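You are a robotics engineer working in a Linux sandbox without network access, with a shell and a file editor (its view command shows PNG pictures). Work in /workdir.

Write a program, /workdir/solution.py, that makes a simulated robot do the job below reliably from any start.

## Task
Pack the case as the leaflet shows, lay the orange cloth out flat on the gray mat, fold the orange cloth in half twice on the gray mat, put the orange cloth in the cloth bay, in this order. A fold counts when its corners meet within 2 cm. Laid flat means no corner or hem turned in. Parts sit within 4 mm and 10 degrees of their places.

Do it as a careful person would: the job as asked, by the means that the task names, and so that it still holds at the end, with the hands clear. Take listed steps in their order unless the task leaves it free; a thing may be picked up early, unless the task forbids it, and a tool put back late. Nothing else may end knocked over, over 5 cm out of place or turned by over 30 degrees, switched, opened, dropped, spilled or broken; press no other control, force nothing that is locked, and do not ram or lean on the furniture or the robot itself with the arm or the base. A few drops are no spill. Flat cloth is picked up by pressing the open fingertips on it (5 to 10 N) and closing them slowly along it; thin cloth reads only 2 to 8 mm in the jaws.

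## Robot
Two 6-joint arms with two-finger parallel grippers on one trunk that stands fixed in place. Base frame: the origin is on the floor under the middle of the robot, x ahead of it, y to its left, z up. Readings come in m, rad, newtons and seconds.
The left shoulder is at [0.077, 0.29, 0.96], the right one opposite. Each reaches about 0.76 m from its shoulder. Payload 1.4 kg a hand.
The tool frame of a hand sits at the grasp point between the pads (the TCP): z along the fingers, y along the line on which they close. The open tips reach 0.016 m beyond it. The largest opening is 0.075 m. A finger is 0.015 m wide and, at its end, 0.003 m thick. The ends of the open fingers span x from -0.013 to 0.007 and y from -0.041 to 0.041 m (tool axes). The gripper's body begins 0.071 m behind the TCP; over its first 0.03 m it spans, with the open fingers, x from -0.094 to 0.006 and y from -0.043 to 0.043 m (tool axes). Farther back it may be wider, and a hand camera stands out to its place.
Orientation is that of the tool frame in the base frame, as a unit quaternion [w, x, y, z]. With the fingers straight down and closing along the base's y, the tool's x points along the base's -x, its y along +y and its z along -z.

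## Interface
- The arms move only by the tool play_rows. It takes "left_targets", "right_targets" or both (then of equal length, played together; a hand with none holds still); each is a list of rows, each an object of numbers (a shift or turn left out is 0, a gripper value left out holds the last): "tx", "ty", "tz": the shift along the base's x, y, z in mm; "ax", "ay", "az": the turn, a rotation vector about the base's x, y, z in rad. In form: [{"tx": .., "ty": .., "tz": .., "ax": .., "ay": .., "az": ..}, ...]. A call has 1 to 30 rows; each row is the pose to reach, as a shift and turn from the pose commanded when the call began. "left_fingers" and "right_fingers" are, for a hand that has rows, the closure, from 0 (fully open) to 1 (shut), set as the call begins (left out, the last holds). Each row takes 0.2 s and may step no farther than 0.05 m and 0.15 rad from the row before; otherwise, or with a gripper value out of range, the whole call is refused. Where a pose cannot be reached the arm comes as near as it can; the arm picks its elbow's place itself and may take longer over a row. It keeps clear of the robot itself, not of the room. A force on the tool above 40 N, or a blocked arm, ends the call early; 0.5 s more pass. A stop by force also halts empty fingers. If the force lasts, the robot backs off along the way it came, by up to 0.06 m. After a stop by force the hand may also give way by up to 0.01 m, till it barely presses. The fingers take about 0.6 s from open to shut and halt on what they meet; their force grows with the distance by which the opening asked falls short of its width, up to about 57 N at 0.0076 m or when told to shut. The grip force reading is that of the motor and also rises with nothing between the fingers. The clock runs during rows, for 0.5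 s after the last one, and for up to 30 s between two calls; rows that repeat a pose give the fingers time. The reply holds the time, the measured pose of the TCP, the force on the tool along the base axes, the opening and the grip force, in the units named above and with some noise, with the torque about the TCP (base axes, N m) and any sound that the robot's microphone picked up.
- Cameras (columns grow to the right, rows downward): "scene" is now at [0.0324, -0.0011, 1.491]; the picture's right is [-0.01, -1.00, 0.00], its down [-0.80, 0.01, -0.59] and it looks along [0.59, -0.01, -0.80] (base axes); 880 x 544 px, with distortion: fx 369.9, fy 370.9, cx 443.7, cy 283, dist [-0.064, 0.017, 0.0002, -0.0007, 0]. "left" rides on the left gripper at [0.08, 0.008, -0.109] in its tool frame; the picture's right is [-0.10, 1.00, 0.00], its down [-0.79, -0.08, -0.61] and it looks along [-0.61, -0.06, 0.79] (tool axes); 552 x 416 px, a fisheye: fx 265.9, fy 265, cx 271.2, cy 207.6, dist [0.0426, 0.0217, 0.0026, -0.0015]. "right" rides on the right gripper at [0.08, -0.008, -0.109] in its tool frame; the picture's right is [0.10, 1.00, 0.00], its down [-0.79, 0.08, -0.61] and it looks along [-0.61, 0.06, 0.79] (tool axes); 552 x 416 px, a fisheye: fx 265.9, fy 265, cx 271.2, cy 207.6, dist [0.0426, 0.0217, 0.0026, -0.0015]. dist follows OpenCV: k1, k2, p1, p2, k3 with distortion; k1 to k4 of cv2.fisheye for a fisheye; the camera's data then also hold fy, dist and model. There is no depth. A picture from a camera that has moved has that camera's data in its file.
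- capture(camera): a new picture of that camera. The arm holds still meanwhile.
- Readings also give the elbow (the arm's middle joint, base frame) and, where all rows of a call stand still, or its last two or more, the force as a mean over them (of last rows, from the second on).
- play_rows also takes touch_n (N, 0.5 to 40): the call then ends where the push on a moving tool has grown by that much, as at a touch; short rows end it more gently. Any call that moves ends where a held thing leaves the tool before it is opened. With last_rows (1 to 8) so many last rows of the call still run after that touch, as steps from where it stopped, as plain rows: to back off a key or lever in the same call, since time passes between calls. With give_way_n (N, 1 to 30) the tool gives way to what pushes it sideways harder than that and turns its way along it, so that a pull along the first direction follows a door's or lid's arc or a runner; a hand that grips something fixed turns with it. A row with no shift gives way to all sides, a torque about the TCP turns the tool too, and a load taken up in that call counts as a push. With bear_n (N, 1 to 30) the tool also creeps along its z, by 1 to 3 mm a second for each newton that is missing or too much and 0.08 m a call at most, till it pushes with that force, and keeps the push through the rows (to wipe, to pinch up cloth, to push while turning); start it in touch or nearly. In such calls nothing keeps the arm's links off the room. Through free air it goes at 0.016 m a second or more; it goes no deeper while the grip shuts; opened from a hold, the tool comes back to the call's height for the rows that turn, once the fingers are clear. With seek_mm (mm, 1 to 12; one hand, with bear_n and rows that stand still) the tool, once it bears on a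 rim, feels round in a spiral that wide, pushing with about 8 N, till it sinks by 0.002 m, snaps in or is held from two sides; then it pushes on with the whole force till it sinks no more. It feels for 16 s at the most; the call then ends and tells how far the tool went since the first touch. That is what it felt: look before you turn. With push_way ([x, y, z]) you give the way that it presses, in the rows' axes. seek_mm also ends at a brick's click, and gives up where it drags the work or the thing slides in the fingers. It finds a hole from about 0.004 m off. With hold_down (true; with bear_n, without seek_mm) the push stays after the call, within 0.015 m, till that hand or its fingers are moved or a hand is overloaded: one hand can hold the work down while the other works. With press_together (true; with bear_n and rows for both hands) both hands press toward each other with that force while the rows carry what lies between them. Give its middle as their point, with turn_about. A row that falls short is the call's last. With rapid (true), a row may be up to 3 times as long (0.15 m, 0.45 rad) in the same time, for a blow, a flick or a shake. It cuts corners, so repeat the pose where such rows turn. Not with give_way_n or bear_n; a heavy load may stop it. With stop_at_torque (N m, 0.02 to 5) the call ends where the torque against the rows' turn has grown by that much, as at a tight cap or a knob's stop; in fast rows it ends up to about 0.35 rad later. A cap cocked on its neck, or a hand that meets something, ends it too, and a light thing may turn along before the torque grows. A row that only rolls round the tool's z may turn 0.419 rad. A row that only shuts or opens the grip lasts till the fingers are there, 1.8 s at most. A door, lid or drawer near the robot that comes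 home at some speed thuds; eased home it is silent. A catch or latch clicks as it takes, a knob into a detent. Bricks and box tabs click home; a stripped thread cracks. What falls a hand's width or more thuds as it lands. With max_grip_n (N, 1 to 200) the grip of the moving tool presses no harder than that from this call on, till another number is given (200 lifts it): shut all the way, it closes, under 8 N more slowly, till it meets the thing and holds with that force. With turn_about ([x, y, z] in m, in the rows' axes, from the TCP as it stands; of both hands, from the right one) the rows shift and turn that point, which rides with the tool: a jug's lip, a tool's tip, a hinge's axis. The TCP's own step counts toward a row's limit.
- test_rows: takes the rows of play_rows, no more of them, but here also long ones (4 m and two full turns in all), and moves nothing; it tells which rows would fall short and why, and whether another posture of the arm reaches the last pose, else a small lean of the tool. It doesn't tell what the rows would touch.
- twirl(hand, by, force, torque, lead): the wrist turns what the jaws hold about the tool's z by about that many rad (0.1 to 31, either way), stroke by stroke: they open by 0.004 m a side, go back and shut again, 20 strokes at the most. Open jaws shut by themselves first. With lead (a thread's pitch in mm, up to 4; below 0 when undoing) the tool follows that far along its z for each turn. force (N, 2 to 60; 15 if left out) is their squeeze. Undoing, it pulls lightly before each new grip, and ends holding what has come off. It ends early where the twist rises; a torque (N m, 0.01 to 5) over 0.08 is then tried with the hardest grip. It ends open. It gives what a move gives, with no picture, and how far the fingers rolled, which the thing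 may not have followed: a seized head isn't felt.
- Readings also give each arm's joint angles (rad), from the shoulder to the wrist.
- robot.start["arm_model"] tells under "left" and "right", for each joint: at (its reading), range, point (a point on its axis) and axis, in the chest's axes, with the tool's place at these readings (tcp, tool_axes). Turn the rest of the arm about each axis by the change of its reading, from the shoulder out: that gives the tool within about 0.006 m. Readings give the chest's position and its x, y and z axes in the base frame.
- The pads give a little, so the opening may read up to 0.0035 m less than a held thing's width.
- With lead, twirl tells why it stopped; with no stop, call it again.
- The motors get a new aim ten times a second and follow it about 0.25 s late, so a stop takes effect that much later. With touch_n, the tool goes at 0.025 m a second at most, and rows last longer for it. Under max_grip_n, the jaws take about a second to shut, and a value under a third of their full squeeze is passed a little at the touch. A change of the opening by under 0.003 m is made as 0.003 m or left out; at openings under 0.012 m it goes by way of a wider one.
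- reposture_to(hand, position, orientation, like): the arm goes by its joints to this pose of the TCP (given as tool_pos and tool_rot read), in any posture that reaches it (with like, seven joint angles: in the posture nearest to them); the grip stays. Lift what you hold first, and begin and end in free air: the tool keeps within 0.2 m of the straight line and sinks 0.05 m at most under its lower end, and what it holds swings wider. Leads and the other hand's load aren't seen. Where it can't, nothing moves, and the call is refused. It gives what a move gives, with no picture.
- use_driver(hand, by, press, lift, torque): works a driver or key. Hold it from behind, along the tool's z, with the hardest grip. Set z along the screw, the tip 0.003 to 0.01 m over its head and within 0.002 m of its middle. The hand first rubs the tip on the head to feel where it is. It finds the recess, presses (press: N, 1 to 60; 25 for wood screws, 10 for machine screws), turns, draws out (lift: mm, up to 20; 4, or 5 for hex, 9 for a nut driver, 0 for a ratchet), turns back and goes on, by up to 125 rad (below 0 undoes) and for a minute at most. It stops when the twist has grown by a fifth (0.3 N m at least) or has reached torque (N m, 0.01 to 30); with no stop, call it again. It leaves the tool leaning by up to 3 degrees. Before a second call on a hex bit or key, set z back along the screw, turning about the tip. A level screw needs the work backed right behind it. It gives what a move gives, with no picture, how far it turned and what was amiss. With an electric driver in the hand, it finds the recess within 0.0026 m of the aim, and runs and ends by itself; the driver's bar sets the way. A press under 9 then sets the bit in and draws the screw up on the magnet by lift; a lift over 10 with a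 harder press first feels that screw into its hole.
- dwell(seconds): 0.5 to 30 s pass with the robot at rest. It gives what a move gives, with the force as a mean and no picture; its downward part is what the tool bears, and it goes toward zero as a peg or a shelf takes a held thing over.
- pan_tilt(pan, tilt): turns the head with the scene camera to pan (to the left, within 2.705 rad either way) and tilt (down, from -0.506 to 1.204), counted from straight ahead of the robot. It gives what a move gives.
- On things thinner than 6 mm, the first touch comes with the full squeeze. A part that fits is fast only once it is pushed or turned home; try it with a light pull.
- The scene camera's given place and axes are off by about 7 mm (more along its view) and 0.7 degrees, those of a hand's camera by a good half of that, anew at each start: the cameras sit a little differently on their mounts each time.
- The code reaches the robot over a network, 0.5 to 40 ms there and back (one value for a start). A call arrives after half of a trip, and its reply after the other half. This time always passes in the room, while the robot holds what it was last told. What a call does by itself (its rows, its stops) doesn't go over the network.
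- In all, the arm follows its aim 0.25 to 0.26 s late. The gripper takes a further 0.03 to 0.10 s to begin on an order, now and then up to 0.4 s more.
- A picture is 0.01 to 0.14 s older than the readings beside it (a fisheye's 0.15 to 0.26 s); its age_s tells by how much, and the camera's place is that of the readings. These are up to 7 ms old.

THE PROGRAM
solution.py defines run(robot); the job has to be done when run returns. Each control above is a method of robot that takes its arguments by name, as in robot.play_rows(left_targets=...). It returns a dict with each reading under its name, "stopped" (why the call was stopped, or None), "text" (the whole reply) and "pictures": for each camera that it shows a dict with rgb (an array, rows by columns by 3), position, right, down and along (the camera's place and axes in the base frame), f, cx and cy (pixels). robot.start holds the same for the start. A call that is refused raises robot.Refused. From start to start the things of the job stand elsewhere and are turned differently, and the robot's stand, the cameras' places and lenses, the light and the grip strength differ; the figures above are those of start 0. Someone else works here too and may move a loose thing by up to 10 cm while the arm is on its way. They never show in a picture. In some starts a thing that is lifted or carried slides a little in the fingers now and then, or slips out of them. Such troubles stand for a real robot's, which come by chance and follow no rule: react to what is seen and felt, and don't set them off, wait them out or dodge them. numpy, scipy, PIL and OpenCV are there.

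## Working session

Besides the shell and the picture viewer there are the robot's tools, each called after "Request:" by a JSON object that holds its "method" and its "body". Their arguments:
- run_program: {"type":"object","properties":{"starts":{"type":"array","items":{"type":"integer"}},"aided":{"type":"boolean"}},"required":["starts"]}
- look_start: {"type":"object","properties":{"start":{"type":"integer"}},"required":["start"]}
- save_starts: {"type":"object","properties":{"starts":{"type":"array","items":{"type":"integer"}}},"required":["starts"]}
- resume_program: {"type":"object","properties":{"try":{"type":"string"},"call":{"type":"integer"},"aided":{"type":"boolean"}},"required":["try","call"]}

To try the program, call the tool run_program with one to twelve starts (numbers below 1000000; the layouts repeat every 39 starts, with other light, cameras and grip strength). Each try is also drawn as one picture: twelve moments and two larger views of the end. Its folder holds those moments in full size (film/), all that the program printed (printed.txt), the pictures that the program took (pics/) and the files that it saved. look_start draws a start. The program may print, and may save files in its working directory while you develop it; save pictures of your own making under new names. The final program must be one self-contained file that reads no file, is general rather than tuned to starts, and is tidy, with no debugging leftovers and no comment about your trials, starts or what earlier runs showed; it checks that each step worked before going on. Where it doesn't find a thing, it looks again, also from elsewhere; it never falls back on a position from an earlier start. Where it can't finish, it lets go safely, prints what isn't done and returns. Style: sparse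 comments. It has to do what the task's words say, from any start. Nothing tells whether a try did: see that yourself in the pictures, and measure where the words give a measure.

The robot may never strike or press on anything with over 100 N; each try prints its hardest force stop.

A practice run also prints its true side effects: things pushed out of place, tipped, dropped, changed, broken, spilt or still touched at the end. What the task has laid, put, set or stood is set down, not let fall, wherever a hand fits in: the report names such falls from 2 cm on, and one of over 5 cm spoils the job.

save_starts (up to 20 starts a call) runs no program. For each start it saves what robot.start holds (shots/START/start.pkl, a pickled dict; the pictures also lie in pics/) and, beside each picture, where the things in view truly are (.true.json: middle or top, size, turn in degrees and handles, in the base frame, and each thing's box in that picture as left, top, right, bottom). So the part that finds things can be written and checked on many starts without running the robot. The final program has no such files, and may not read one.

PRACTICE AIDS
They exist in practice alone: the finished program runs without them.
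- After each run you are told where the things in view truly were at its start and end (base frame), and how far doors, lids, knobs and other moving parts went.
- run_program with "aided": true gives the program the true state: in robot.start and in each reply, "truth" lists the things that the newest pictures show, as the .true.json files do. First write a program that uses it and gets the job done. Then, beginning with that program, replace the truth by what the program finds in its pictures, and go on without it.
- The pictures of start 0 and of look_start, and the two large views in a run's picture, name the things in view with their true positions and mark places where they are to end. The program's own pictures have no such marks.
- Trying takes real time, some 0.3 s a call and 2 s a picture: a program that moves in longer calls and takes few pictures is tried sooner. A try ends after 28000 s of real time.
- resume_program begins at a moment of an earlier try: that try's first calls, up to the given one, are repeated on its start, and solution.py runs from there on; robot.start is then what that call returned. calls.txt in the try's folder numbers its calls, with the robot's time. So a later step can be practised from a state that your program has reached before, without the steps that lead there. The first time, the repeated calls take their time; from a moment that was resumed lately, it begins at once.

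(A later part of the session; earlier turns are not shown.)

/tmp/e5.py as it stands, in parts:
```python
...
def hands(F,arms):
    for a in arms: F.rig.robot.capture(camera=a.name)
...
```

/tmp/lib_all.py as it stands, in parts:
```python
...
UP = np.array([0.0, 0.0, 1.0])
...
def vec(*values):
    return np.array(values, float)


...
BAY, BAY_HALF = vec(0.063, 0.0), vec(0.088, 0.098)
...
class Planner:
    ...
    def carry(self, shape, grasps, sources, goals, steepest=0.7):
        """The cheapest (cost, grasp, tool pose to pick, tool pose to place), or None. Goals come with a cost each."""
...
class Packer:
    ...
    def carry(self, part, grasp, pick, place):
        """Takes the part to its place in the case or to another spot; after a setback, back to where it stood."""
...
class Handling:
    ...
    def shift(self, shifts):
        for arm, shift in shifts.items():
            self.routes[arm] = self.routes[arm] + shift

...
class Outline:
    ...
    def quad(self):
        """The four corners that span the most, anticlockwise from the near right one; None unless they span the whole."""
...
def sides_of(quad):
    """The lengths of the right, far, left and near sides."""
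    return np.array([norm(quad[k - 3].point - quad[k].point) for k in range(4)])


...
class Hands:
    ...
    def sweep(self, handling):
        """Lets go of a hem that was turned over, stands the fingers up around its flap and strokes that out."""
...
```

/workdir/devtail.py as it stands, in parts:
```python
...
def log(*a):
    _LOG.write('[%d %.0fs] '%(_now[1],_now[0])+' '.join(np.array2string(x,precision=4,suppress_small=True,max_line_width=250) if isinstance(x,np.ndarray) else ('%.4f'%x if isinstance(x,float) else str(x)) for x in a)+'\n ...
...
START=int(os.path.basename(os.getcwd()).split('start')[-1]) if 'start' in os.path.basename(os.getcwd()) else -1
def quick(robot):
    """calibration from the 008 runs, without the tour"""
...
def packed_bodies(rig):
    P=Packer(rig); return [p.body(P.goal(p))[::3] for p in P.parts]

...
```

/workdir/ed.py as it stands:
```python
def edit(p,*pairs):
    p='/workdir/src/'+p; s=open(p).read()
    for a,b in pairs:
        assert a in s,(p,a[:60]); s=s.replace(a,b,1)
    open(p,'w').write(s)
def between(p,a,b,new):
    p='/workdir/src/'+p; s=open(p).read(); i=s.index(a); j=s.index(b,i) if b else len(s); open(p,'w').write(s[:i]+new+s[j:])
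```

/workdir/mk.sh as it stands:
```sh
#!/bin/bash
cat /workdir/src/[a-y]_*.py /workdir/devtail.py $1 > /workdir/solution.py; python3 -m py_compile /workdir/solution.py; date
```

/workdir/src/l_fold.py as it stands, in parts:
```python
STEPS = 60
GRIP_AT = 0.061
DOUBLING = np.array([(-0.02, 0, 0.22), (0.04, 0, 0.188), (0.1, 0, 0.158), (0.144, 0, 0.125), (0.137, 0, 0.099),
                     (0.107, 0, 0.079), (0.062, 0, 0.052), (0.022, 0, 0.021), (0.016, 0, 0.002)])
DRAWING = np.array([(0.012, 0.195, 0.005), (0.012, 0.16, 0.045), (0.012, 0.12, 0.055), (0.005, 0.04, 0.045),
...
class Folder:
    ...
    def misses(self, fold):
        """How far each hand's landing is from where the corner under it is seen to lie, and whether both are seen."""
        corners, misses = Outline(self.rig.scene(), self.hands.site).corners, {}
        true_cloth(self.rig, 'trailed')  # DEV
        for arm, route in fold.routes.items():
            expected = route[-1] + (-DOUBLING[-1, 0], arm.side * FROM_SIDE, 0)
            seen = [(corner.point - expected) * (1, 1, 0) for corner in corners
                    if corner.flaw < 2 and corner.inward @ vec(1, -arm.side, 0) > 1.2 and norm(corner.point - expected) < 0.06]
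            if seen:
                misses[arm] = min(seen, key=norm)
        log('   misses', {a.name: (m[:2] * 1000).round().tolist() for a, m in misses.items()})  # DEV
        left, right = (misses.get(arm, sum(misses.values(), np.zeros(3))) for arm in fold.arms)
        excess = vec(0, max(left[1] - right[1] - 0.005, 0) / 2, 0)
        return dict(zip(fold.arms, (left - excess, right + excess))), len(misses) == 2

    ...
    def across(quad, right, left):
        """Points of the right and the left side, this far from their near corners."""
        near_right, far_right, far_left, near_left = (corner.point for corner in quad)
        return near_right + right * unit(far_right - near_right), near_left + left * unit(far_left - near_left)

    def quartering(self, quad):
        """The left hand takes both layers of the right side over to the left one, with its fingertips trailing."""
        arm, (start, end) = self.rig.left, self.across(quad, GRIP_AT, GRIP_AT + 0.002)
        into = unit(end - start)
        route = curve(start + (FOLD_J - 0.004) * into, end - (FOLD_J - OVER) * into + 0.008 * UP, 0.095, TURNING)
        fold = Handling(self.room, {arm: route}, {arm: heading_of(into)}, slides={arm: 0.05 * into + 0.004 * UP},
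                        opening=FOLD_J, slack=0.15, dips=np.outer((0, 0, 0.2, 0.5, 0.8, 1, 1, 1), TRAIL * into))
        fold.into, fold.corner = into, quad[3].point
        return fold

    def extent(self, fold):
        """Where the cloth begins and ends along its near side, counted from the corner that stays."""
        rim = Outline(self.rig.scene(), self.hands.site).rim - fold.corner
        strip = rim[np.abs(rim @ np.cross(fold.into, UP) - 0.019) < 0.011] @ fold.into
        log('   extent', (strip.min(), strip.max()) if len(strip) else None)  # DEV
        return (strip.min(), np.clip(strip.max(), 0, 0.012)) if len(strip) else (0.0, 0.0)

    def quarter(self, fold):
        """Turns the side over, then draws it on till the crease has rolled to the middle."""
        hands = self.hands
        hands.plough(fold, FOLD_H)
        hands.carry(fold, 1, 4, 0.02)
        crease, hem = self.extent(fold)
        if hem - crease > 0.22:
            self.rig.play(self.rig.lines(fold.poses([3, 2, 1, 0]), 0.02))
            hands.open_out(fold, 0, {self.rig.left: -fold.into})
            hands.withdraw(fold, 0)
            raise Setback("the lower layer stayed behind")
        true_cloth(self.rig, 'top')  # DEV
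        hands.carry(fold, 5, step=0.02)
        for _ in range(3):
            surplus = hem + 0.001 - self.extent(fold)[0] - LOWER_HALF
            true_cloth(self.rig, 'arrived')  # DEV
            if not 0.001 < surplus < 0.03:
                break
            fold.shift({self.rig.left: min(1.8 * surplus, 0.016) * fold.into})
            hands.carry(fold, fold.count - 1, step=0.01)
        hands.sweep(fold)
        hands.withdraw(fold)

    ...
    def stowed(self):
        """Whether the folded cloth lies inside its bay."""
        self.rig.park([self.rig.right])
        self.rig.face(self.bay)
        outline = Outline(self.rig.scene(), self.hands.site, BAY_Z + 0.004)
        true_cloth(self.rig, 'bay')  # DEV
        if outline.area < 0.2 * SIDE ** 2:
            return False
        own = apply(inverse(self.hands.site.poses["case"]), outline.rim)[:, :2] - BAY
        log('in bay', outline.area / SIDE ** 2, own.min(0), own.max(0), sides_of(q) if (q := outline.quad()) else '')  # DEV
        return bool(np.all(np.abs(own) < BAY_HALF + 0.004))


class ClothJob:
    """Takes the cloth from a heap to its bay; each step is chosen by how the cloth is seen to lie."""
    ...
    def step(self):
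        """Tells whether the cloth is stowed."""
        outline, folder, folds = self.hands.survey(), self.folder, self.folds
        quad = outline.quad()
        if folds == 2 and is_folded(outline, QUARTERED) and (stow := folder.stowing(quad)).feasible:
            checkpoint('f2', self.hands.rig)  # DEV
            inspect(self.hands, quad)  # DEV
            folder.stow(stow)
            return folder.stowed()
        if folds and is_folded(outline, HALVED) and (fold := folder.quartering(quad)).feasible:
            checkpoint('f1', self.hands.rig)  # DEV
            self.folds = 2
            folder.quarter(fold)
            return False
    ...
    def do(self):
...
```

```bash
cd /workdir; cat > e_tmp.py <<'E'
from ed import *
edit('l_fold.py',
 ("GRIP_AT = 0.061\n",""),
 ("self.across(quad, GRIP_AT, GRIP_AT + 0.002)","self.across(quad, 0.061, 0.063)"),
 ("(0.022, 0, 0.021), (0.016, 0, 0.002)","(0.019, 0, 0.021), (0.012, 0, 0.002)"),
 ("""        excess = vec(0, max(left[1] - right[1] - 0.005, 0) / 2, 0)
        return dict(zip(fold.arms, (left - excess, right + excess))), len(misses) == 2""",
  """        excess, aside = vec(0, max(left[1] - right[1] - 0.005, 0) / 2, 0), vec(0, 0.2 * (left[1] + right[1]), 0)
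        return dict(zip(fold.arms, (left - excess - aside, right + excess - aside))), len(misses) == 2"""),
 ("""and whether both are seen.\"\"\"""","""and whether both are seen.

        Only a part of a miss to the side is made up for, since that skews the crease.\"\"\""""),
 ("""        log('   extent', (strip.min(), strip.max()) if len(strip) else None)  # DEV
        return (strip.min(), np.clip(strip.max(), 0, 0.012)) if len(strip) else (0.0, 0.0)
""","""        ends = [np.median(end) if len(end) else 0.0 for end in (strip[strip < -0.06], strip[strip > -0.03])]
        log('   extent', np.round(ends, 4) * 1000)  # DEV
        return ends
"""),
 ("if hem - crease > 0.22:","if hem - crease > 0.19:"),
 ("""        hands.carry(fold, 5, step=0.02)
""","""        fold.shift({self.rig.left: 0.012 * UP})
        hands.carry(fold, 5, step=0.02)
"""),
 ("surplus = hem + 0.001 - self","surplus = hem - self"),
 ("""        hands.sweep(fold)
""","""        fold.shift({self.rig.left: -0.012 * UP})
        hands.carry(fold, fold.count - 1, step=0.01)
        hands.sweep(fold)
"""),
 ("""        return bool(np.all(np.abs(own) < BAY_HALF + 0.004))""",
  """        quad = outline.quad()
        if FORCE_REDO and FORCE_REDO.pop(): return False  # DEV
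        return bool(np.all(np.abs(own) < BAY_HALF + 0.004) and quad and sides_of(quad)[3] < 0.143)"""))
E
python3 e_tmp.py; echo "FORCE_REDO=[]" >> devtail.py; for d in runs/04[345]_*; do l=$(grep "in bay" $d/log.txt | tail -1 | sed 's/.*\] \[/[/; s/.*\[/[/'); [ -n "$l" ] && echo -n "$(basename $d) $l $(grep 'bay MEET' $d/log.txt | tail -1 | awk '{print $NF}' | tr -d ']') | "; done; cat > /tmp/x.py <<'E'
PICS=('shut',)
LIMIT=560
def experiment(robot):
    if START in (7,19): FORCE_REDO.append(1)
    rig=quick(robot); ClothJob(rig,packed_bodies(rig)).do(); log('DONE')
E
./mk.sh /tmp/x.py
```

```text
043_start1 [0.1274 0.1395 0.1283 0.1435] 26.1 | 043_start10 [0.127  0.1421 0.1313 0.1452] 36.1 | 043_start12 [0.127  0.1337 0.1291 0.1423] 26.6 | 043_start13 [0.1234 0.1454 0.1348 0.1472] 31.5 | 043_start5 [0.1189 0.1308 0.1372 0.1379] 27.2 | 044_start15 [0.1327 0.1325 0.1354 0.1247] 10.7 | 044_start16 [0.1317 0.1313 0.1312 0.1411] 15.3 | 044_start17 [0.1301 0.1268 0.1286 0.1435] 27.7 | 044_start18 [0.1366 0.1267 0.1375 0.1341] 15.8 | 044_start20 [0.1293 0.1366 0.129  0.1442] 30.7 | 044_start21 [0.1308 0.1304 0.1347 0.1423] 27.9 | 044_start23 [0.136  0.1284 0.1343 0.1352] 7.3 | 044_start24 [0.1326 0.1148 0.1429 0.1349] 14.6 | 044_start29 [0.1317 0.1317 0.1361 0.1392] 15.7 | 045_start0 [0.1389 0.1288 0.1351 0.1333] 10.2 | 045_start1 [0.1398 0.1265 0.1271 0.128 ] 18.6 | 045_start14 [0.1362 0.1346 0.1317 0.1283] 13.2 | 045_start19 [0.1305 0.1329 0.1295 0.1362] 13.5 | 045_start33 [0.1302 0.1284 0.1286 0.139 ] 26.1 | 045_start4 [0.1248 0.1327 0.1302 0.1364] 41.8 | 045_start7 [0.1385 0.133  0.1366 0.1317] 11.1 | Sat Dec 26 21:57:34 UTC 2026
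```

```bash
cd /workdir; ls; wc -l src/*.py solution.py; cat /tmp/x.py; cat mk.sh
```

```text
__pycache__
caps.py
dev.py
devtail.py
e_tmp.py
ed.py
f1.py
f2.sh
fl.sh
ft.py
ft.sh
isheet.py
last.sh
mk.sh
ol.py
osheet.py
pics
py.sh
rel.py
rsheet.py
runs
sheet.py
shots
solution.py
src
start0
sv.sh
truth.py
v
   248 src/a_geom.py
   268 src/b_edges.py
   423 src/c_arm.py
   131 src/d_parts.py
   168 src/e_find.py
   157 src/f_plan.py
   427 src/g_pack.py
   184 src/h_pinch.py
   133 src/i_outline.py
   214 src/j_cloth.py
   223 src/k_spread.py
   216 src/l_fold.py
    24 src/m_main.py
  2928 solution.py
  5744 total
PICS=('shut',)
LIMIT=560
def experiment(robot):
    if START in (7,19): FORCE_REDO.append(1)
    rig=quick(robot); ClothJob(rig,packed_bodies(rig)).do(); log('DONE')
#!/bin/bash
cat /workdir/src/[a-y]_*.py /workdir/devtail.py $1 > /workdir/solution.py; python3 -m py_compile /workdir/solution.py; date
```

Request:
{"method": "run_program", "body": {"starts": [0,1,4,7,8,11,14,19,25,32,33,35], "aided": true}}

```text
start 0: the program ran to its end; ended at 405 s after 227 calls; force stops 0; side effects: none; picture: runs/049_start0/film.png
truly, at the start (base frame, m): splicing block middle [0.3, -0.381, 0.764], turned 5.0 degrees; leader roll middle [0.418, -0.372, 0.757], turned 75.0 degrees; leader roll middle [0.411, -0.461, 0.753], turned 178.0 degrees; splicing roll middle [0.31, -0.53, 0.748], turned -111.0 degrees; head brush middle [0.58, -0.435, 0.784], turned 35.0 degrees; oil bottle middle [0.572, -0.343, 0.786], turned -160.0 degrees; head cleaner bottle middle [0.491, -0.483, 0.778], turned -9.0 degrees; swab tube middle [0.572, -0.527, 0.779], turned 74.0 degrees; orange cloth middle [0.459, 0.244, 0.753], its own corners [[0.447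, 0.353, 0.746], [0.47, 0.293, 0.741], [0.539, 0.15, 0.746], [0.383, 0.254, 0.741]], 29% lying open; gray mat top [0.445, 0.14, 0.74], turned -90.0 degrees; cloth bay top [0.508, -0.182, 0.753], turned -90.0 degrees; case board middle [0.445, -0.26, 0.744], turned -90.0 degrees; tape care case middle [0.445, -0.182, 0.774], turned -90.0 degrees
truly, at the end (base frame, m): splicing block middle [0.3, -0.381, 0.764], turned 5.0 degrees; leader roll middle [0.418, -0.372, 0.757], turned 75.0 degrees; leader roll middle [0.411, -0.461, 0.753], turned 178.0 degrees; splicing roll middle [0.31, -0.53, 0.748], turned -111.0 degrees; head brush middle [0.58, -0.435, 0.784], turned 35.0 degrees; oil bottle middle [0.572, -0.343, 0.786], turned -160.0 degrees; head cleaner bottle middle [0.491, -0.483, 0.778], turned -9.0 degrees; swab tube middle [0.572, -0.527, 0.779], turned 74.0 degrees; orange cloth middle [0.504, -0.177, 0.757], its own corners [[0.448, -0.112, 0.754], [0.44, -0.125, 0.761], [0.431, -0.113, 0.754], [0.439, -0.113, 0.755]], 27% lying open; gray mat top [0.445, 0.14, 0.74], turned -90.0 degrees; cloth bay top [0.508, -0.182, 0.753], turned -90.0 degrees
The fold is not true; starting over.

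start 1: the program ran to its end; ended at 569 s after 338 calls; force stops 0; side effects: none; picture: runs/049_start1/film.png
truly, at the start (base frame, m): splicing block middle [0.281, -0.46, 0.764], turned 0.0 degrees; leader roll middle [0.391, -0.452, 0.757], turned -102.0 degrees; leader roll middle [0.277, -0.382, 0.757], turned -90.0 degrees; splicing roll middle [0.264, -0.542, 0.748], turned 60.0 degrees; head brush middle [0.487, -0.444, 0.784], turned 154.0 degrees; oil bottle middle [0.412, -0.58, 0.777], turned 1.0 degrees; head cleaner bottle middle [0.544, -0.425, 0.787], turned 130.0 degrees; swab tube middle [0.45, -0.544, 0.755], turned 178.0 degrees; orange cloth middle [0.388, 0.194, 0.758], its own corners [[0.372, 0.286, 0.741], [0.399, 0.211, 0.741], [0.457, 0.119, 0.741], [0.3, 0.17, 0.741]], 27% lying open; gray mat top [0.395, 0.09, 0.74], turned -90.0 degrees; cloth bay top [0.458, -0.232, 0.753], turned -90.0 degrees; case board middle [0.395, -0.31, 0.744], turned -90.0 degrees; tape care case middle [0.395, -0.232, 0.774], turned -90.0 degrees
truly, at the end (base frame, m): splicing block middle [0.281, -0.46, 0.764], turned 0.0 degrees; leader roll middle [0.391, -0.452, 0.757], turned -102.0 degrees; leader roll middle [0.277, -0.382, 0.757], turned -90.0 degrees; splicing roll middle [0.264, -0.542, 0.748], turned 60.0 degrees; head brush middle [0.487, -0.444, 0.784], turned 154.0 degrees; oil bottle middle [0.412, -0.58, 0.777], turned 1.0 degrees; head cleaner bottle middle [0.544, -0.425, 0.787], turned 130.0 degrees; swab tube middle [0.45, -0.544, 0.755], turned 178.0 degrees; orange cloth middle [0.263, 0.04, 0.75], its own corners [[0.253, -0.072, 0.749], [0.228, -0.062, 0.741], [0.229, -0.055, 0.741], [0.223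, 0.187, 0.745]], 24% lying open; gray mat top [0.395, 0.09, 0.74], turned -90.0 degrees; cloth bay top [0.458, -0.232, 0.753], turned -90.0 degrees; tape care case middle [0.395, -0.232, 0.774], turned -90.0 degrees; case board middle [0.395, -0.31, 0.744], turned -90.0 degrees; case leaflet middle [0.686, -0.066, 0.873], turned -93.0 degrees
The fold is not true; starting over.

start 4: the program ran to its end; ended at 368 s after 214 calls; force stops 0; side effects: none; picture: runs/049_start4/film.png
truly, at the start (base frame, m): splicing block middle [0.289, -0.515, 0.761], turned -138.0 degrees; leader roll middle [0.519, -0.376, 0.757], turned -172.0 degrees; leader roll middle [0.383, -0.537, 0.748], turned 70.0 degrees; splicing roll middle [0.512, -0.541, 0.748], turned -126.0 degrees; head brush middle [0.44, -0.449, 0.784], turned -168.0 degrees; oil bottle middle [0.449, -0.583, 0.777], turned -101.0 degrees; head cleaner bottle middle [0.427, -0.373, 0.787], turned -105.0 degrees; swab tube middle [0.365, -0.408, 0.788], turned 50.0 degrees; orange cloth middle [0.349, 0.141, 0.754], its own corners [[0.34, 0.259, 0.741], [0.364, 0.176, 0.741], [0.417, 0.072, 0.741], [0.421, 0.143, 0.741]], 25% lying open; gray mat top [0.395, 0.09, 0.74], turned -90.0 degrees; cloth bay top [0.458, -0.232, 0.753], turned -90.0 degrees; case board middle [0.395, -0.31, 0.744], turned -90.0 degrees; tape care case middle [0.395, -0.232, 0.774], turned -90.0 degrees
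truly, at the end (base frame, m): splicing block middle [0.289, -0.515, 0.761], turned -138.0 degrees; leader roll middle [0.519, -0.376, 0.757], turned -172.0 degrees; leader roll middle [0.383, -0.537, 0.748], turned 70.0 degrees; splicing roll middle [0.512, -0.541, 0.748], turned -126.0 degrees; head brush middle [0.44, -0.449, 0.784], turned -168.0 degrees; oil bottle middle [0.449, -0.583, 0.777], turned -101.0 degrees; head cleaner bottle middle [0.427, -0.373, 0.787], turned -105.0 degrees; swab tube middle [0.365, -0.408, 0.788], turned 50.0 degrees; orange cloth middle [0.452, -0.221, 0.757], its own corners [[0.381, -0.156, 0.758], [0.397, -0.159, 0.753], [0.402, -0.154, 0.763], [0.401, -0.153, 0.762]], 27% lying open; gray mat top [0.395, 0.09, 0.74], turned -90.0 degrees; cloth bay top [0.458, -0.232, 0.753], turned -90.0 degrees; case board middle [0.395, -0.31, 0.744], turned -90.0 degrees; tape care case middle [0.395, -0.232, 0.774], turned -90.0 degrees

start 7: the program ran to its end; ended at 569 s after 342 calls; force stops 0; side effects: none; picture: runs/049_start7/film.png
truly, at the start (base frame, m): splicing block middle [0.474, -0.631, 0.755], turned 26.0 degrees; leader roll middle [0.389, -0.611, 0.748], turned 139.0 degrees; leader roll middle [0.383, -0.499, 0.757], turned -84.0 degrees; splicing roll middle [0.292, -0.558, 0.753], turned -172.0 degrees; head brush middle [0.461, -0.47, 0.784], turned 12.0 degrees; oil bottle middle [0.252, -0.619, 0.777], turned -132.0 degrees; head cleaner bottle middle [0.519, -0.488, 0.787], turned -111.0 degrees; swab tube middle [0.355, -0.419, 0.788], turned 50.0 degrees; orange cloth middle [0.414, 0.115, 0.757], its own corners [[0.416, 0.23, 0.741], [0.421, 0.134, 0.741], [0.478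, 0.009, 0.741], [0.332, 0.11, 0.741]], 27% lying open; gray mat top [0.395, 0.04, 0.74], turned -90.0 degrees; cloth bay top [0.458, -0.282, 0.753], turned -90.0 degrees; case board middle [0.395, -0.36, 0.744], turned -90.0 degrees; tape care case middle [0.395, -0.282, 0.774], turned -90.0 degrees
truly, at the end (base frame, m): splicing block middle [0.474, -0.631, 0.755], turned 26.0 degrees; leader roll middle [0.389, -0.611, 0.748], turned 139.0 degrees; leader roll middle [0.383, -0.499, 0.757], turned -84.0 degrees; splicing roll middle [0.292, -0.558, 0.753], turned -172.0 degrees; head brush middle [0.461, -0.47, 0.784], turned 12.0 degrees; oil bottle middle [0.252, -0.619, 0.777], turned -132.0 degrees; head cleaner bottle middle [0.519, -0.488, 0.787], turned -111.0 degrees; swab tube middle [0.355, -0.419, 0.788], turned 50.0 degrees; orange cloth middle [0.345, 0.148, 0.747], its own corners [[0.288, 0.207, 0.754], [0.28, 0.211, 0.747], [0.275, 0.207, 0.742], [0.287, 0.204, 0.741]], 24% lying open; gray mat top [0.395, 0.04, 0.74], turned -90.0 degrees; cloth bay top [0.458, -0.282, 0.753], turned -90.0 degrees; tape care case middle [0.395, -0.282, 0.774], turned -90.0 degrees; case board middle [0.395, -0.36, 0.744], turned -90.0 degrees; case leaflet middle [0.683, -0.161, 0.873], turned -87.0 degrees
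The fold is not true; starting over.
Trying again: the cloth was not pinched

start 8: the program ran to its end; ended at 562 s after 323 calls; force stops 0; side effects: none; picture: runs/049_start8/film.png
truly, at the start (base frame, m): splicing block middle [0.353, -0.403, 0.763], turned -85.0 degrees; leader roll middle [0.307, -0.282, 0.757], turned -90.0 degrees; leader roll middle [0.209, -0.29, 0.757], turned -173.0 degrees; splicing roll middle [0.416, -0.377, 0.757], turned -11.0 degrees; head brush middle [0.304, -0.408, 0.775], turned 63.0 degrees; oil bottle middle [0.299, -0.477, 0.777], turned -165.0 degrees; head cleaner bottle middle [0.487, -0.463, 0.778], turned 113.0 degrees; swab tube middle [0.404, -0.467, 0.779], turned -71.0 degrees; orange cloth middle [0.301, 0.241, 0.758], its own corners [[0.289, 0.354, 0.742], [0.305, 0.265, 0.741], [0.369, 0.173, 0.741], [0.227, 0.194, 0.741]], 23% lying open; gray mat top [0.345, 0.19, 0.74], turned -90.0 degrees; cloth bay top [0.408, -0.132, 0.753], turned -90.0 degrees; case board middle [0.345, -0.21, 0.744], turned -90.0 degrees; tape care case middle [0.345, -0.132, 0.774], turned -90.0 degrees; case leaflet middle [0.667, -0.024, 0.873], turned -80.0 degrees; blue t-shirt middle [0.635, -0.396, 0.775], its own corners (two of the hem, then the upper outer ends) [[0.63, -0.477, 0.742], [0.612, -0.401, 0.741], [0.733, -0.38, 0.741], [0.562, -0.457, 0.743]], the middle of its top edge [0.688, -0.304, 0.742], 17% lying open
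truly, at the end (base frame, m): splicing block middle [0.353, -0.403, 0.763], turned -85.0 degrees; leader roll middle [0.307, -0.282, 0.757], turned -90.0 degrees; leader roll middle [0.209, -0.29, 0.757], turned -173.0 degrees; splicing roll middle [0.416, -0.377, 0.757], turned -11.0 degrees; head brush middle [0.304, -0.408, 0.775], turned 63.0 degrees; oil bottle middle [0.299, -0.477, 0.777], turned -165.0 degrees; head cleaner bottle middle [0.487, -0.463, 0.778], turned 113.0 degrees; swab tube middle [0.404, -0.467, 0.779], turned -71.0 degrees; orange cloth middle [0.356, 0.144, 0.742], its own corners [[0.22, 0.267, 0.741], [0.48, 0.278, 0.741], [0.493, 0.016, 0.742], [0.243, 0.018, 0.746]], 95% lying open; gray mat top [0.345, 0.19, 0.74], turned -90.0 degrees; cloth bay top [0.408, -0.132, 0.753], turned -90.0 degrees; tape care case middle [0.345, -0.132, 0.774], turned -90.0 degrees; case board middle [0.345, -0.21, 0.744], turned -90.0 degrees; case leaflet middle [0.667, -0.024, 0.873], turned -80.0 degrees
Trying again: the cloth was not pinched

start 11: the program ran to its end; ended at 432 s after 268 calls; force stops 0; side effects: none; picture: runs/049_start11/film.png
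truly, at the start (base frame, m): splicing block middle [0.434, -0.67, 0.755], turned 62.0 degrees; leader roll middle [0.207, -0.484, 0.757], turned 75.0 degrees; leader roll middle [0.252, -0.6, 0.756], turned 1.0 degrees; splicing roll middle [0.301, -0.478, 0.757], turned 39.0 degrees; head brush middle [0.297, -0.68, 0.775], turned 38.0 degrees; oil bottle middle [0.369, -0.494, 0.786], turned 21.0 degrees; head cleaner bottle middle [0.481, -0.498, 0.787], turned -90.0 degrees; swab tube middle [0.492, -0.585, 0.788], turned 2.0 degrees; orange cloth middle [0.332, 0.11, 0.757], its own corners [[0.339, 0.215, 0.741], [0.339, 0.137, 0.74], [0.395, -0.011, 0.741], [0.249, 0.132, 0.741]], 31% lying open; gray mat top [0.345, -0.01, 0.74], turned -90.0 degrees; cloth bay top [0.408, -0.332, 0.753], turned -90.0 degrees; case board middle [0.345, -0.41, 0.744], turned -90.0 degrees; tape care case middle [0.345, -0.332, 0.774], turned -90.0 degrees; case leaflet middle [0.664, -0.058, 0.873], turned -84.0 degrees
truly, at the end (base frame, m): splicing block middle [0.434, -0.67, 0.755], turned 62.0 degrees; leader roll middle [0.207, -0.484, 0.757], turned 75.0 degrees; leader roll middle [0.252, -0.6, 0.756], turned 1.0 degrees; splicing roll middle [0.301, -0.478, 0.757], turned 39.0 degrees; head brush middle [0.297, -0.68, 0.775], turned 38.0 degrees; oil bottle middle [0.369, -0.494, 0.786], turned 21.0 degrees; head cleaner bottle middle [0.481, -0.498, 0.787], turned -90.0 degrees; swab tube middle [0.492, -0.585, 0.788], turned 2.0 degrees; orange cloth middle [0.411, -0.324, 0.758], its own corners [[0.349, -0.259, 0.757], [0.354, -0.26, 0.754], [0.359, -0.255, 0.763], [0.35, -0.257, 0.758]], 25% lying open; gray mat top [0.345, -0.01, 0.74], turned -90.0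 degrees; cloth bay top [0.408, -0.332, 0.753], turned -90.0 degrees; case board middle [0.345, -0.41, 0.744], turned -90.0 degrees; tape care case middle [0.345, -0.332, 0.774], turned -90.0 degrees

start 14: the program ran to its end; ended at 425 s after 256 calls; force stops 0; side effects: none; picture: runs/049_start14/film.png
truly, at the start (base frame, m): splicing block middle [0.511, -0.567, 0.755], turned -23.0 degrees; leader roll middle [0.322, -0.386, 0.757], turned -176.0 degrees; leader roll middle [0.249, -0.382, 0.757], turned -94.0 degrees; splicing roll middle [0.512, -0.372, 0.757], turned 104.0 degrees; head brush middle [0.424, -0.572, 0.775], turned -146.0 degrees; oil bottle middle [0.441, -0.395, 0.786], turned 39.0 degrees; head cleaner bottle middle [0.339, -0.573, 0.778], turned -35.0 degrees; swab tube middle [0.379, -0.535, 0.755], turned 23.0 degrees; orange cloth middle [0.332, 0.104, 0.757], its own corners [[0.341, 0.222, 0.743], [0.343, 0.125, 0.741], [0.399, 0.035, 0.741], [0.235, 0.097, 0.74]], 28% lying open; gray mat top [0.395, 0.09, 0.74], turned -90.0 degrees; cloth bay top [0.458, -0.232, 0.753], turned -90.0 degrees; case board middle [0.395, -0.31, 0.744], turned -90.0 degrees; tape care case middle [0.395, -0.232, 0.774], turned -90.0 degrees
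truly, at the end (base frame, m): splicing block middle [0.511, -0.567, 0.755], turned -23.0 degrees; leader roll middle [0.322, -0.386, 0.757], turned -176.0 degrees; leader roll middle [0.249, -0.382, 0.757], turned -94.0 degrees; splicing roll middle [0.512, -0.372, 0.757], turned 104.0 degrees; head brush middle [0.424, -0.572, 0.775], turned -146.0 degrees; oil bottle middle [0.441, -0.395, 0.786], turned 39.0 degrees; head cleaner bottle middle [0.339, -0.573, 0.778], turned -35.0 degrees; swab tube middle [0.379, -0.535, 0.755], turned 23.0 degrees; orange cloth middle [0.455, -0.247, 0.758], its own corners [[0.39, -0.192, 0.754], [0.394, -0.187, 0.76], [0.386, -0.181, 0.757], [0.389, -0.192, 0.755]], 25% lying open; gray mat top [0.395, 0.09, 0.74], turned -90.0 degrees; cloth bay top [0.458, -0.232, 0.753], turned -90.0 degrees; case board middle [0.395, -0.31, 0.744], turned -90.0 degrees
Trying again: the lower layer stayed behind
The fold is not true; starting over.

start 19: the program ran to its end; ended at 599 s after 368 calls; force stops 2, the hardest at 40 N; side effects: none; picture: runs/049_start19/film.png
truly, at the start (base frame, m): splicing block middle [0.546, -0.522, 0.755], turned 172.0 degrees; leader roll middle [0.312, -0.448, 0.756], turned 87.0 degrees; leader roll middle [0.297, -0.342, 0.757], turned -153.0 degrees; splicing roll middle [0.529, -0.344, 0.757], turned -16.0 degrees; head brush middle [0.518, -0.414, 0.784], turned 116.0 degrees; oil bottle middle [0.413, -0.331, 0.786], turned -119.0 degrees; head cleaner bottle middle [0.595, -0.348, 0.787], turned 126.0 degrees; swab tube middle [0.435, -0.509, 0.779], turned -155.0 degrees; orange cloth middle [0.396, 0.195, 0.754], its own corners [[0.374, 0.287, 0.741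], [0.415, 0.22, 0.741], [0.476, 0.126, 0.741], [0.303, 0.143, 0.741]], 29% lying open; gray mat top [0.445, 0.14, 0.74], turned -90.0 degrees; cloth bay top [0.508, -0.182, 0.753], turned -90.0 degrees; case board middle [0.445, -0.26, 0.744], turned -90.0 degrees; tape care case middle [0.445, -0.182, 0.774], turned -90.0 degrees
truly, at the end (base frame, m): splicing block middle [0.546, -0.522, 0.755], turned 172.0 degrees; leader roll middle [0.312, -0.448, 0.756], turned 87.0 degrees; leader roll middle [0.297, -0.342, 0.757], turned -153.0 degrees; splicing roll middle [0.529, -0.344, 0.757], turned -16.0 degrees; head brush middle [0.518, -0.414, 0.784], turned 116.0 degrees; oil bottle middle [0.413, -0.331, 0.786], turned -119.0 degrees; head cleaner bottle middle [0.595, -0.348, 0.787], turned 126.0 degrees; swab tube middle [0.435, -0.509, 0.779], turned -155.0 degrees; orange cloth middle [0.315, 0.087, 0.745], its own corners [[0.462, 0.047, 0.741], [0.269, -0.029, 0.741], [0.222, 0.182, 0.713], [0.306, 0.236, 0.743]], 63% lying open; gray mat top [0.445, 0.14, 0.74], turned -90.0 degrees; cloth bay top [0.508, -0.182, 0.753], turned -90.0 degrees; tape care case middle [0.445, -0.182, 0.774], turned -90.0 degrees; case board middle [0.445, -0.26, 0.744], turned -90.0 degrees
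Trying again: the cloth was not pinched
Trying again: the cloth was not pinched
Trying again: the cloth was not pinched
Trying again: the cloth was not pinched
Trying again: the cloth was not pinched
Trying again: the cloth was not pinched
The fold is not true; starting over.

start 25: the program ran to its end; ended at 276 s after 156 calls; force stops 0; side effects: none; picture: runs/049_start25/film.png
truly, at the start (base frame, m): splicing block middle [0.272, -0.514, 0.761], turned -84.0 degrees; leader roll middle [0.357, -0.382, 0.757], turned -90.0 degrees; leader roll middle [0.277, -0.382, 0.757], turned -90.0 degrees; splicing roll middle [0.529, -0.564, 0.748], turned 121.0 degrees; head brush middle [0.449, -0.543, 0.775], turned -135.0 degrees; oil bottle middle [0.253, -0.44, 0.786], turned -144.0 degrees; head cleaner bottle middle [0.441, -0.448, 0.787], turned 106.0 degrees; swab tube middle [0.535, -0.444, 0.788], turned -155.0 degrees; orange cloth middle [0.438, 0.186, 0.755], its own corners [[0.419, 0.274, 0.741], [0.448, 0.202, 0.741], [0.51, 0.105, 0.741], [0.345, 0.15, 0.741]], 27% lying open; gray mat top [0.395, 0.09, 0.74], turned -90.0 degrees; cloth bay top [0.458, -0.232, 0.753], turned -90.0 degrees; tape care case middle [0.395, -0.232, 0.774], turned -90.0 degrees; case board middle [0.395, -0.31, 0.744], turned -90.0 degrees; case leaflet middle [0.709, -0.094, 0.873], turned -101.0 degrees
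truly, at the end (base frame, m): splicing block middle [0.272, -0.514, 0.761], turned -84.0 degrees; leader roll middle [0.357, -0.382, 0.757], turned -90.0 degrees; leader roll middle [0.277, -0.382, 0.757], turned -90.0 degrees; splicing roll middle [0.529, -0.564, 0.748], turned 121.0 degrees; head brush middle [0.449, -0.543, 0.775], turned -135.0 degrees; oil bottle middle [0.253, -0.44, 0.786], turned -144.0 degrees; head cleaner bottle middle [0.441, -0.448, 0.787], turned 106.0 degrees; swab tube middle [0.535, -0.444, 0.788], turned -155.0 degrees; orange cloth middle [0.456, -0.223, 0.757], its own corners [[0.392, -0.156, 0.756], [0.397, -0.167, 0.76], [0.393, -0.155, 0.76], [0.389, -0.161, 0.758]], 25% lying open; gray mat top [0.395, 0.09, 0.74], turned -90.0 degrees; cloth bay top [0.458, -0.232, 0.753], turned -90.0 degrees

start 32: the program ran to its end; ended at 265 s after 156 calls; force stops 0; side effects: none; picture: runs/049_start32/film.png
truly, at the start (base frame, m): splicing block middle [0.494, -0.504, 0.764], turned 176.0 degrees; leader roll middle [0.37, -0.475, 0.757], turned 43.0 degrees; leader roll middle [0.19, -0.491, 0.757], turned 1.0 degrees; splicing roll middle [0.448, -0.565, 0.748], turned 6.0 degrees; head brush middle [0.271, -0.521, 0.784], turned -119.0 degrees; oil bottle middle [0.382, -0.541, 0.786], turned 77.0 degrees; head cleaner bottle middle [0.438, -0.629, 0.778], turned -44.0 degrees; swab tube middle [0.216, -0.6, 0.755], turned -180.0 degrees; orange cloth middle [0.386, 0.095, 0.754], its own corners [[0.378, 0.21, 0.743], [0.392, 0.123, 0.741], [0.432, 0.015, 0.742], [0.478, 0.106, 0.742]], 30% lying open; gray mat top [0.345, 0.04, 0.74], turned -90.0 degrees; cloth bay top [0.408, -0.282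, 0.753], turned -90.0 degrees; case board middle [0.345, -0.36, 0.744], turned -90.0 degrees; tape care case middle [0.345, -0.282, 0.774], turned -90.0 degrees
truly, at the end (base frame, m): splicing block middle [0.494, -0.504, 0.764], turned 176.0 degrees; leader roll middle [0.37, -0.475, 0.757], turned 43.0 degrees; leader roll middle [0.19, -0.491, 0.757], turned 1.0 degrees; splicing roll middle [0.448, -0.565, 0.748], turned 6.0 degrees; head brush middle [0.271, -0.521, 0.784], turned -119.0 degrees; oil bottle middle [0.382, -0.541, 0.786], turned 77.0 degrees; head cleaner bottle middle [0.438, -0.629, 0.778], turned -44.0 degrees; swab tube middle [0.216, -0.6, 0.755], turned -180.0 degrees; orange cloth middle [0.406, -0.273, 0.757], its own corners [[0.335, -0.211, 0.754], [0.338, -0.209, 0.757], [0.342, -0.224, 0.763], [0.349, -0.211, 0.754]], 26% lying open; gray mat top [0.345, 0.04, 0.74], turned -90.0 degrees; cloth bay top [0.408, -0.282, 0.753], turned -90.0 degrees; case board middle [0.345, -0.36, 0.744], turned -90.0 degrees; tape care case middle [0.345, -0.282, 0.774], turned -90.0 degrees

start 33: the program ran to its end; ended at 282 s after 159 calls; force stops 0; side effects: none; picture: runs/049_start33/film.png
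truly, at the start (base frame, m): splicing block middle [0.289, -0.465, 0.751], turned -8.0 degrees; leader roll middle [0.307, -0.332, 0.757], turned -90.0 degrees; leader roll middle [0.227, -0.332, 0.757], turned -90.0 degrees; splicing roll middle [0.277, -0.525, 0.748], turned 130.0 degrees; head brush middle [0.337, -0.501, 0.775], turned -47.0 degrees; oil bottle middle [0.334, -0.406, 0.786], turned 78.0 degrees; head cleaner bottle middle [0.459, -0.37, 0.787], turned 124.0 degrees; swab tube middle [0.478, -0.501, 0.779], turned -132.0 degrees; orange cloth middle [0.319, 0.226, 0.754], its own corners [[0.321, 0.34, 0.741], [0.332, 0.266, 0.741], [0.402, 0.136, 0.741], [0.24, 0.218, 0.741]], 30% lying open; gray mat top [0.345, 0.14, 0.74], turned -90.0 degrees; cloth bay top [0.408, -0.182, 0.753], turned -90.0 degrees; case board middle [0.345, -0.26, 0.744], turned -90.0 degrees; tape care case middle [0.345, -0.182, 0.774], turned -90.0 degrees; case leaflet middle [0.664, 0.015, 0.873], turned -89.0 degrees; blue t-shirt middle [0.635, -0.446, 0.775], its own corners (two of the hem, then the upper outer ends) [[0.63, -0.527, 0.742], [0.612, -0.451, 0.741], [0.733, -0.43, 0.741], [0.562, -0.507, 0.743]], the middle of its top edge [0.688, -0.354, 0.742], 17% lying open
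truly, at the end (base frame, m): splicing block middle [0.289, -0.465, 0.751], turned -8.0 degrees; leader roll middle [0.307, -0.332, 0.757], turned -90.0 degrees; leader roll middle [0.227, -0.332, 0.757], turned -90.0 degrees; splicing roll middle [0.277, -0.525, 0.748], turned 130.0 degrees; head brush middle [0.337, -0.501, 0.775], turned -47.0 degrees; oil bottle middle [0.334, -0.406, 0.786], turned 78.0 degrees; head cleaner bottle middle [0.459, -0.37, 0.787], turned 124.0 degrees; swab tube middle [0.478, -0.501, 0.779], turned -132.0 degrees; orange cloth middle [0.395, -0.19, 0.757], its own corners [[0.329, -0.126, 0.754], [0.328, -0.146, 0.759], [0.323, -0.134, 0.756], [0.332, -0.135, 0.755]], 24% lying open; gray mat top [0.345, 0.14, 0.74], turned -90.0 degrees; cloth bay top [0.408, -0.182, 0.753], turned -90.0 degrees; case board middle [0.345, -0.26, 0.744], turned -90.0 degrees

start 35: the program ran to its end; ended at 503 s after 308 calls; force stops 0; side effects: none; picture: runs/049_start35/film.png
truly, at the start (base frame, m): splicing block middle [0.459, -0.424, 0.764], turned -54.0 degrees; leader roll middle [0.365, -0.576, 0.748], turned -30.0 degrees; leader roll middle [0.291, -0.551, 0.748], turned 4.0 degrees; splicing roll middle [0.246, -0.44, 0.757], turned -20.0 degrees; head brush middle [0.412, -0.542, 0.75], turned 1.0 degrees; oil bottle middle [0.516, -0.422, 0.786], turned 9.0 degrees; head cleaner bottle middle [0.372, -0.403, 0.787], turned -74.0 degrees; swab tube middle [0.535, -0.558, 0.779], turned -32.0 degrees; orange cloth middle [0.346, 0.196, 0.755], its own corners [[0.345, 0.312, 0.743], [0.368, 0.236, 0.741], [0.418, 0.099, 0.743], [0.278, 0.21, 0.741]], 28% lying open; gray mat top [0.395,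 0.09, 0.74], turned -90.0 degrees; cloth bay top [0.458, -0.232, 0.753], turned -90.0 degrees; case board middle [0.395, -0.31, 0.744], turned -90.0 degrees; tape care case middle [0.395, -0.232, 0.774], turned -90.0 degrees
truly, at the end (base frame, m): splicing block middle [0.459, -0.424, 0.764], turned -54.0 degrees; leader roll middle [0.365, -0.576, 0.748], turned -30.0 degrees; leader roll middle [0.291, -0.551, 0.748], turned 4.0 degrees; splicing roll middle [0.246, -0.44, 0.757], turned -20.0 degrees; head brush middle [0.412, -0.542, 0.75], turned 1.0 degrees; oil bottle middle [0.516, -0.422, 0.786], turned 9.0 degrees; head cleaner bottle middle [0.372, -0.403, 0.787], turned -74.0 degrees; swab tube middle [0.535, -0.558, 0.779], turned -32.0 degrees; orange cloth middle [0.453, -0.236, 0.759], its own corners [[0.392, -0.168, 0.758], [0.4, -0.172, 0.757], [0.393, -0.169, 0.754], [0.405, -0.179, 0.77]], 24% lying open; gray mat top [0.395, 0.09, 0.74], turned -90.0 degrees; cloth bay top [0.458, -0.232, 0.753], turned -90.0 degrees
```

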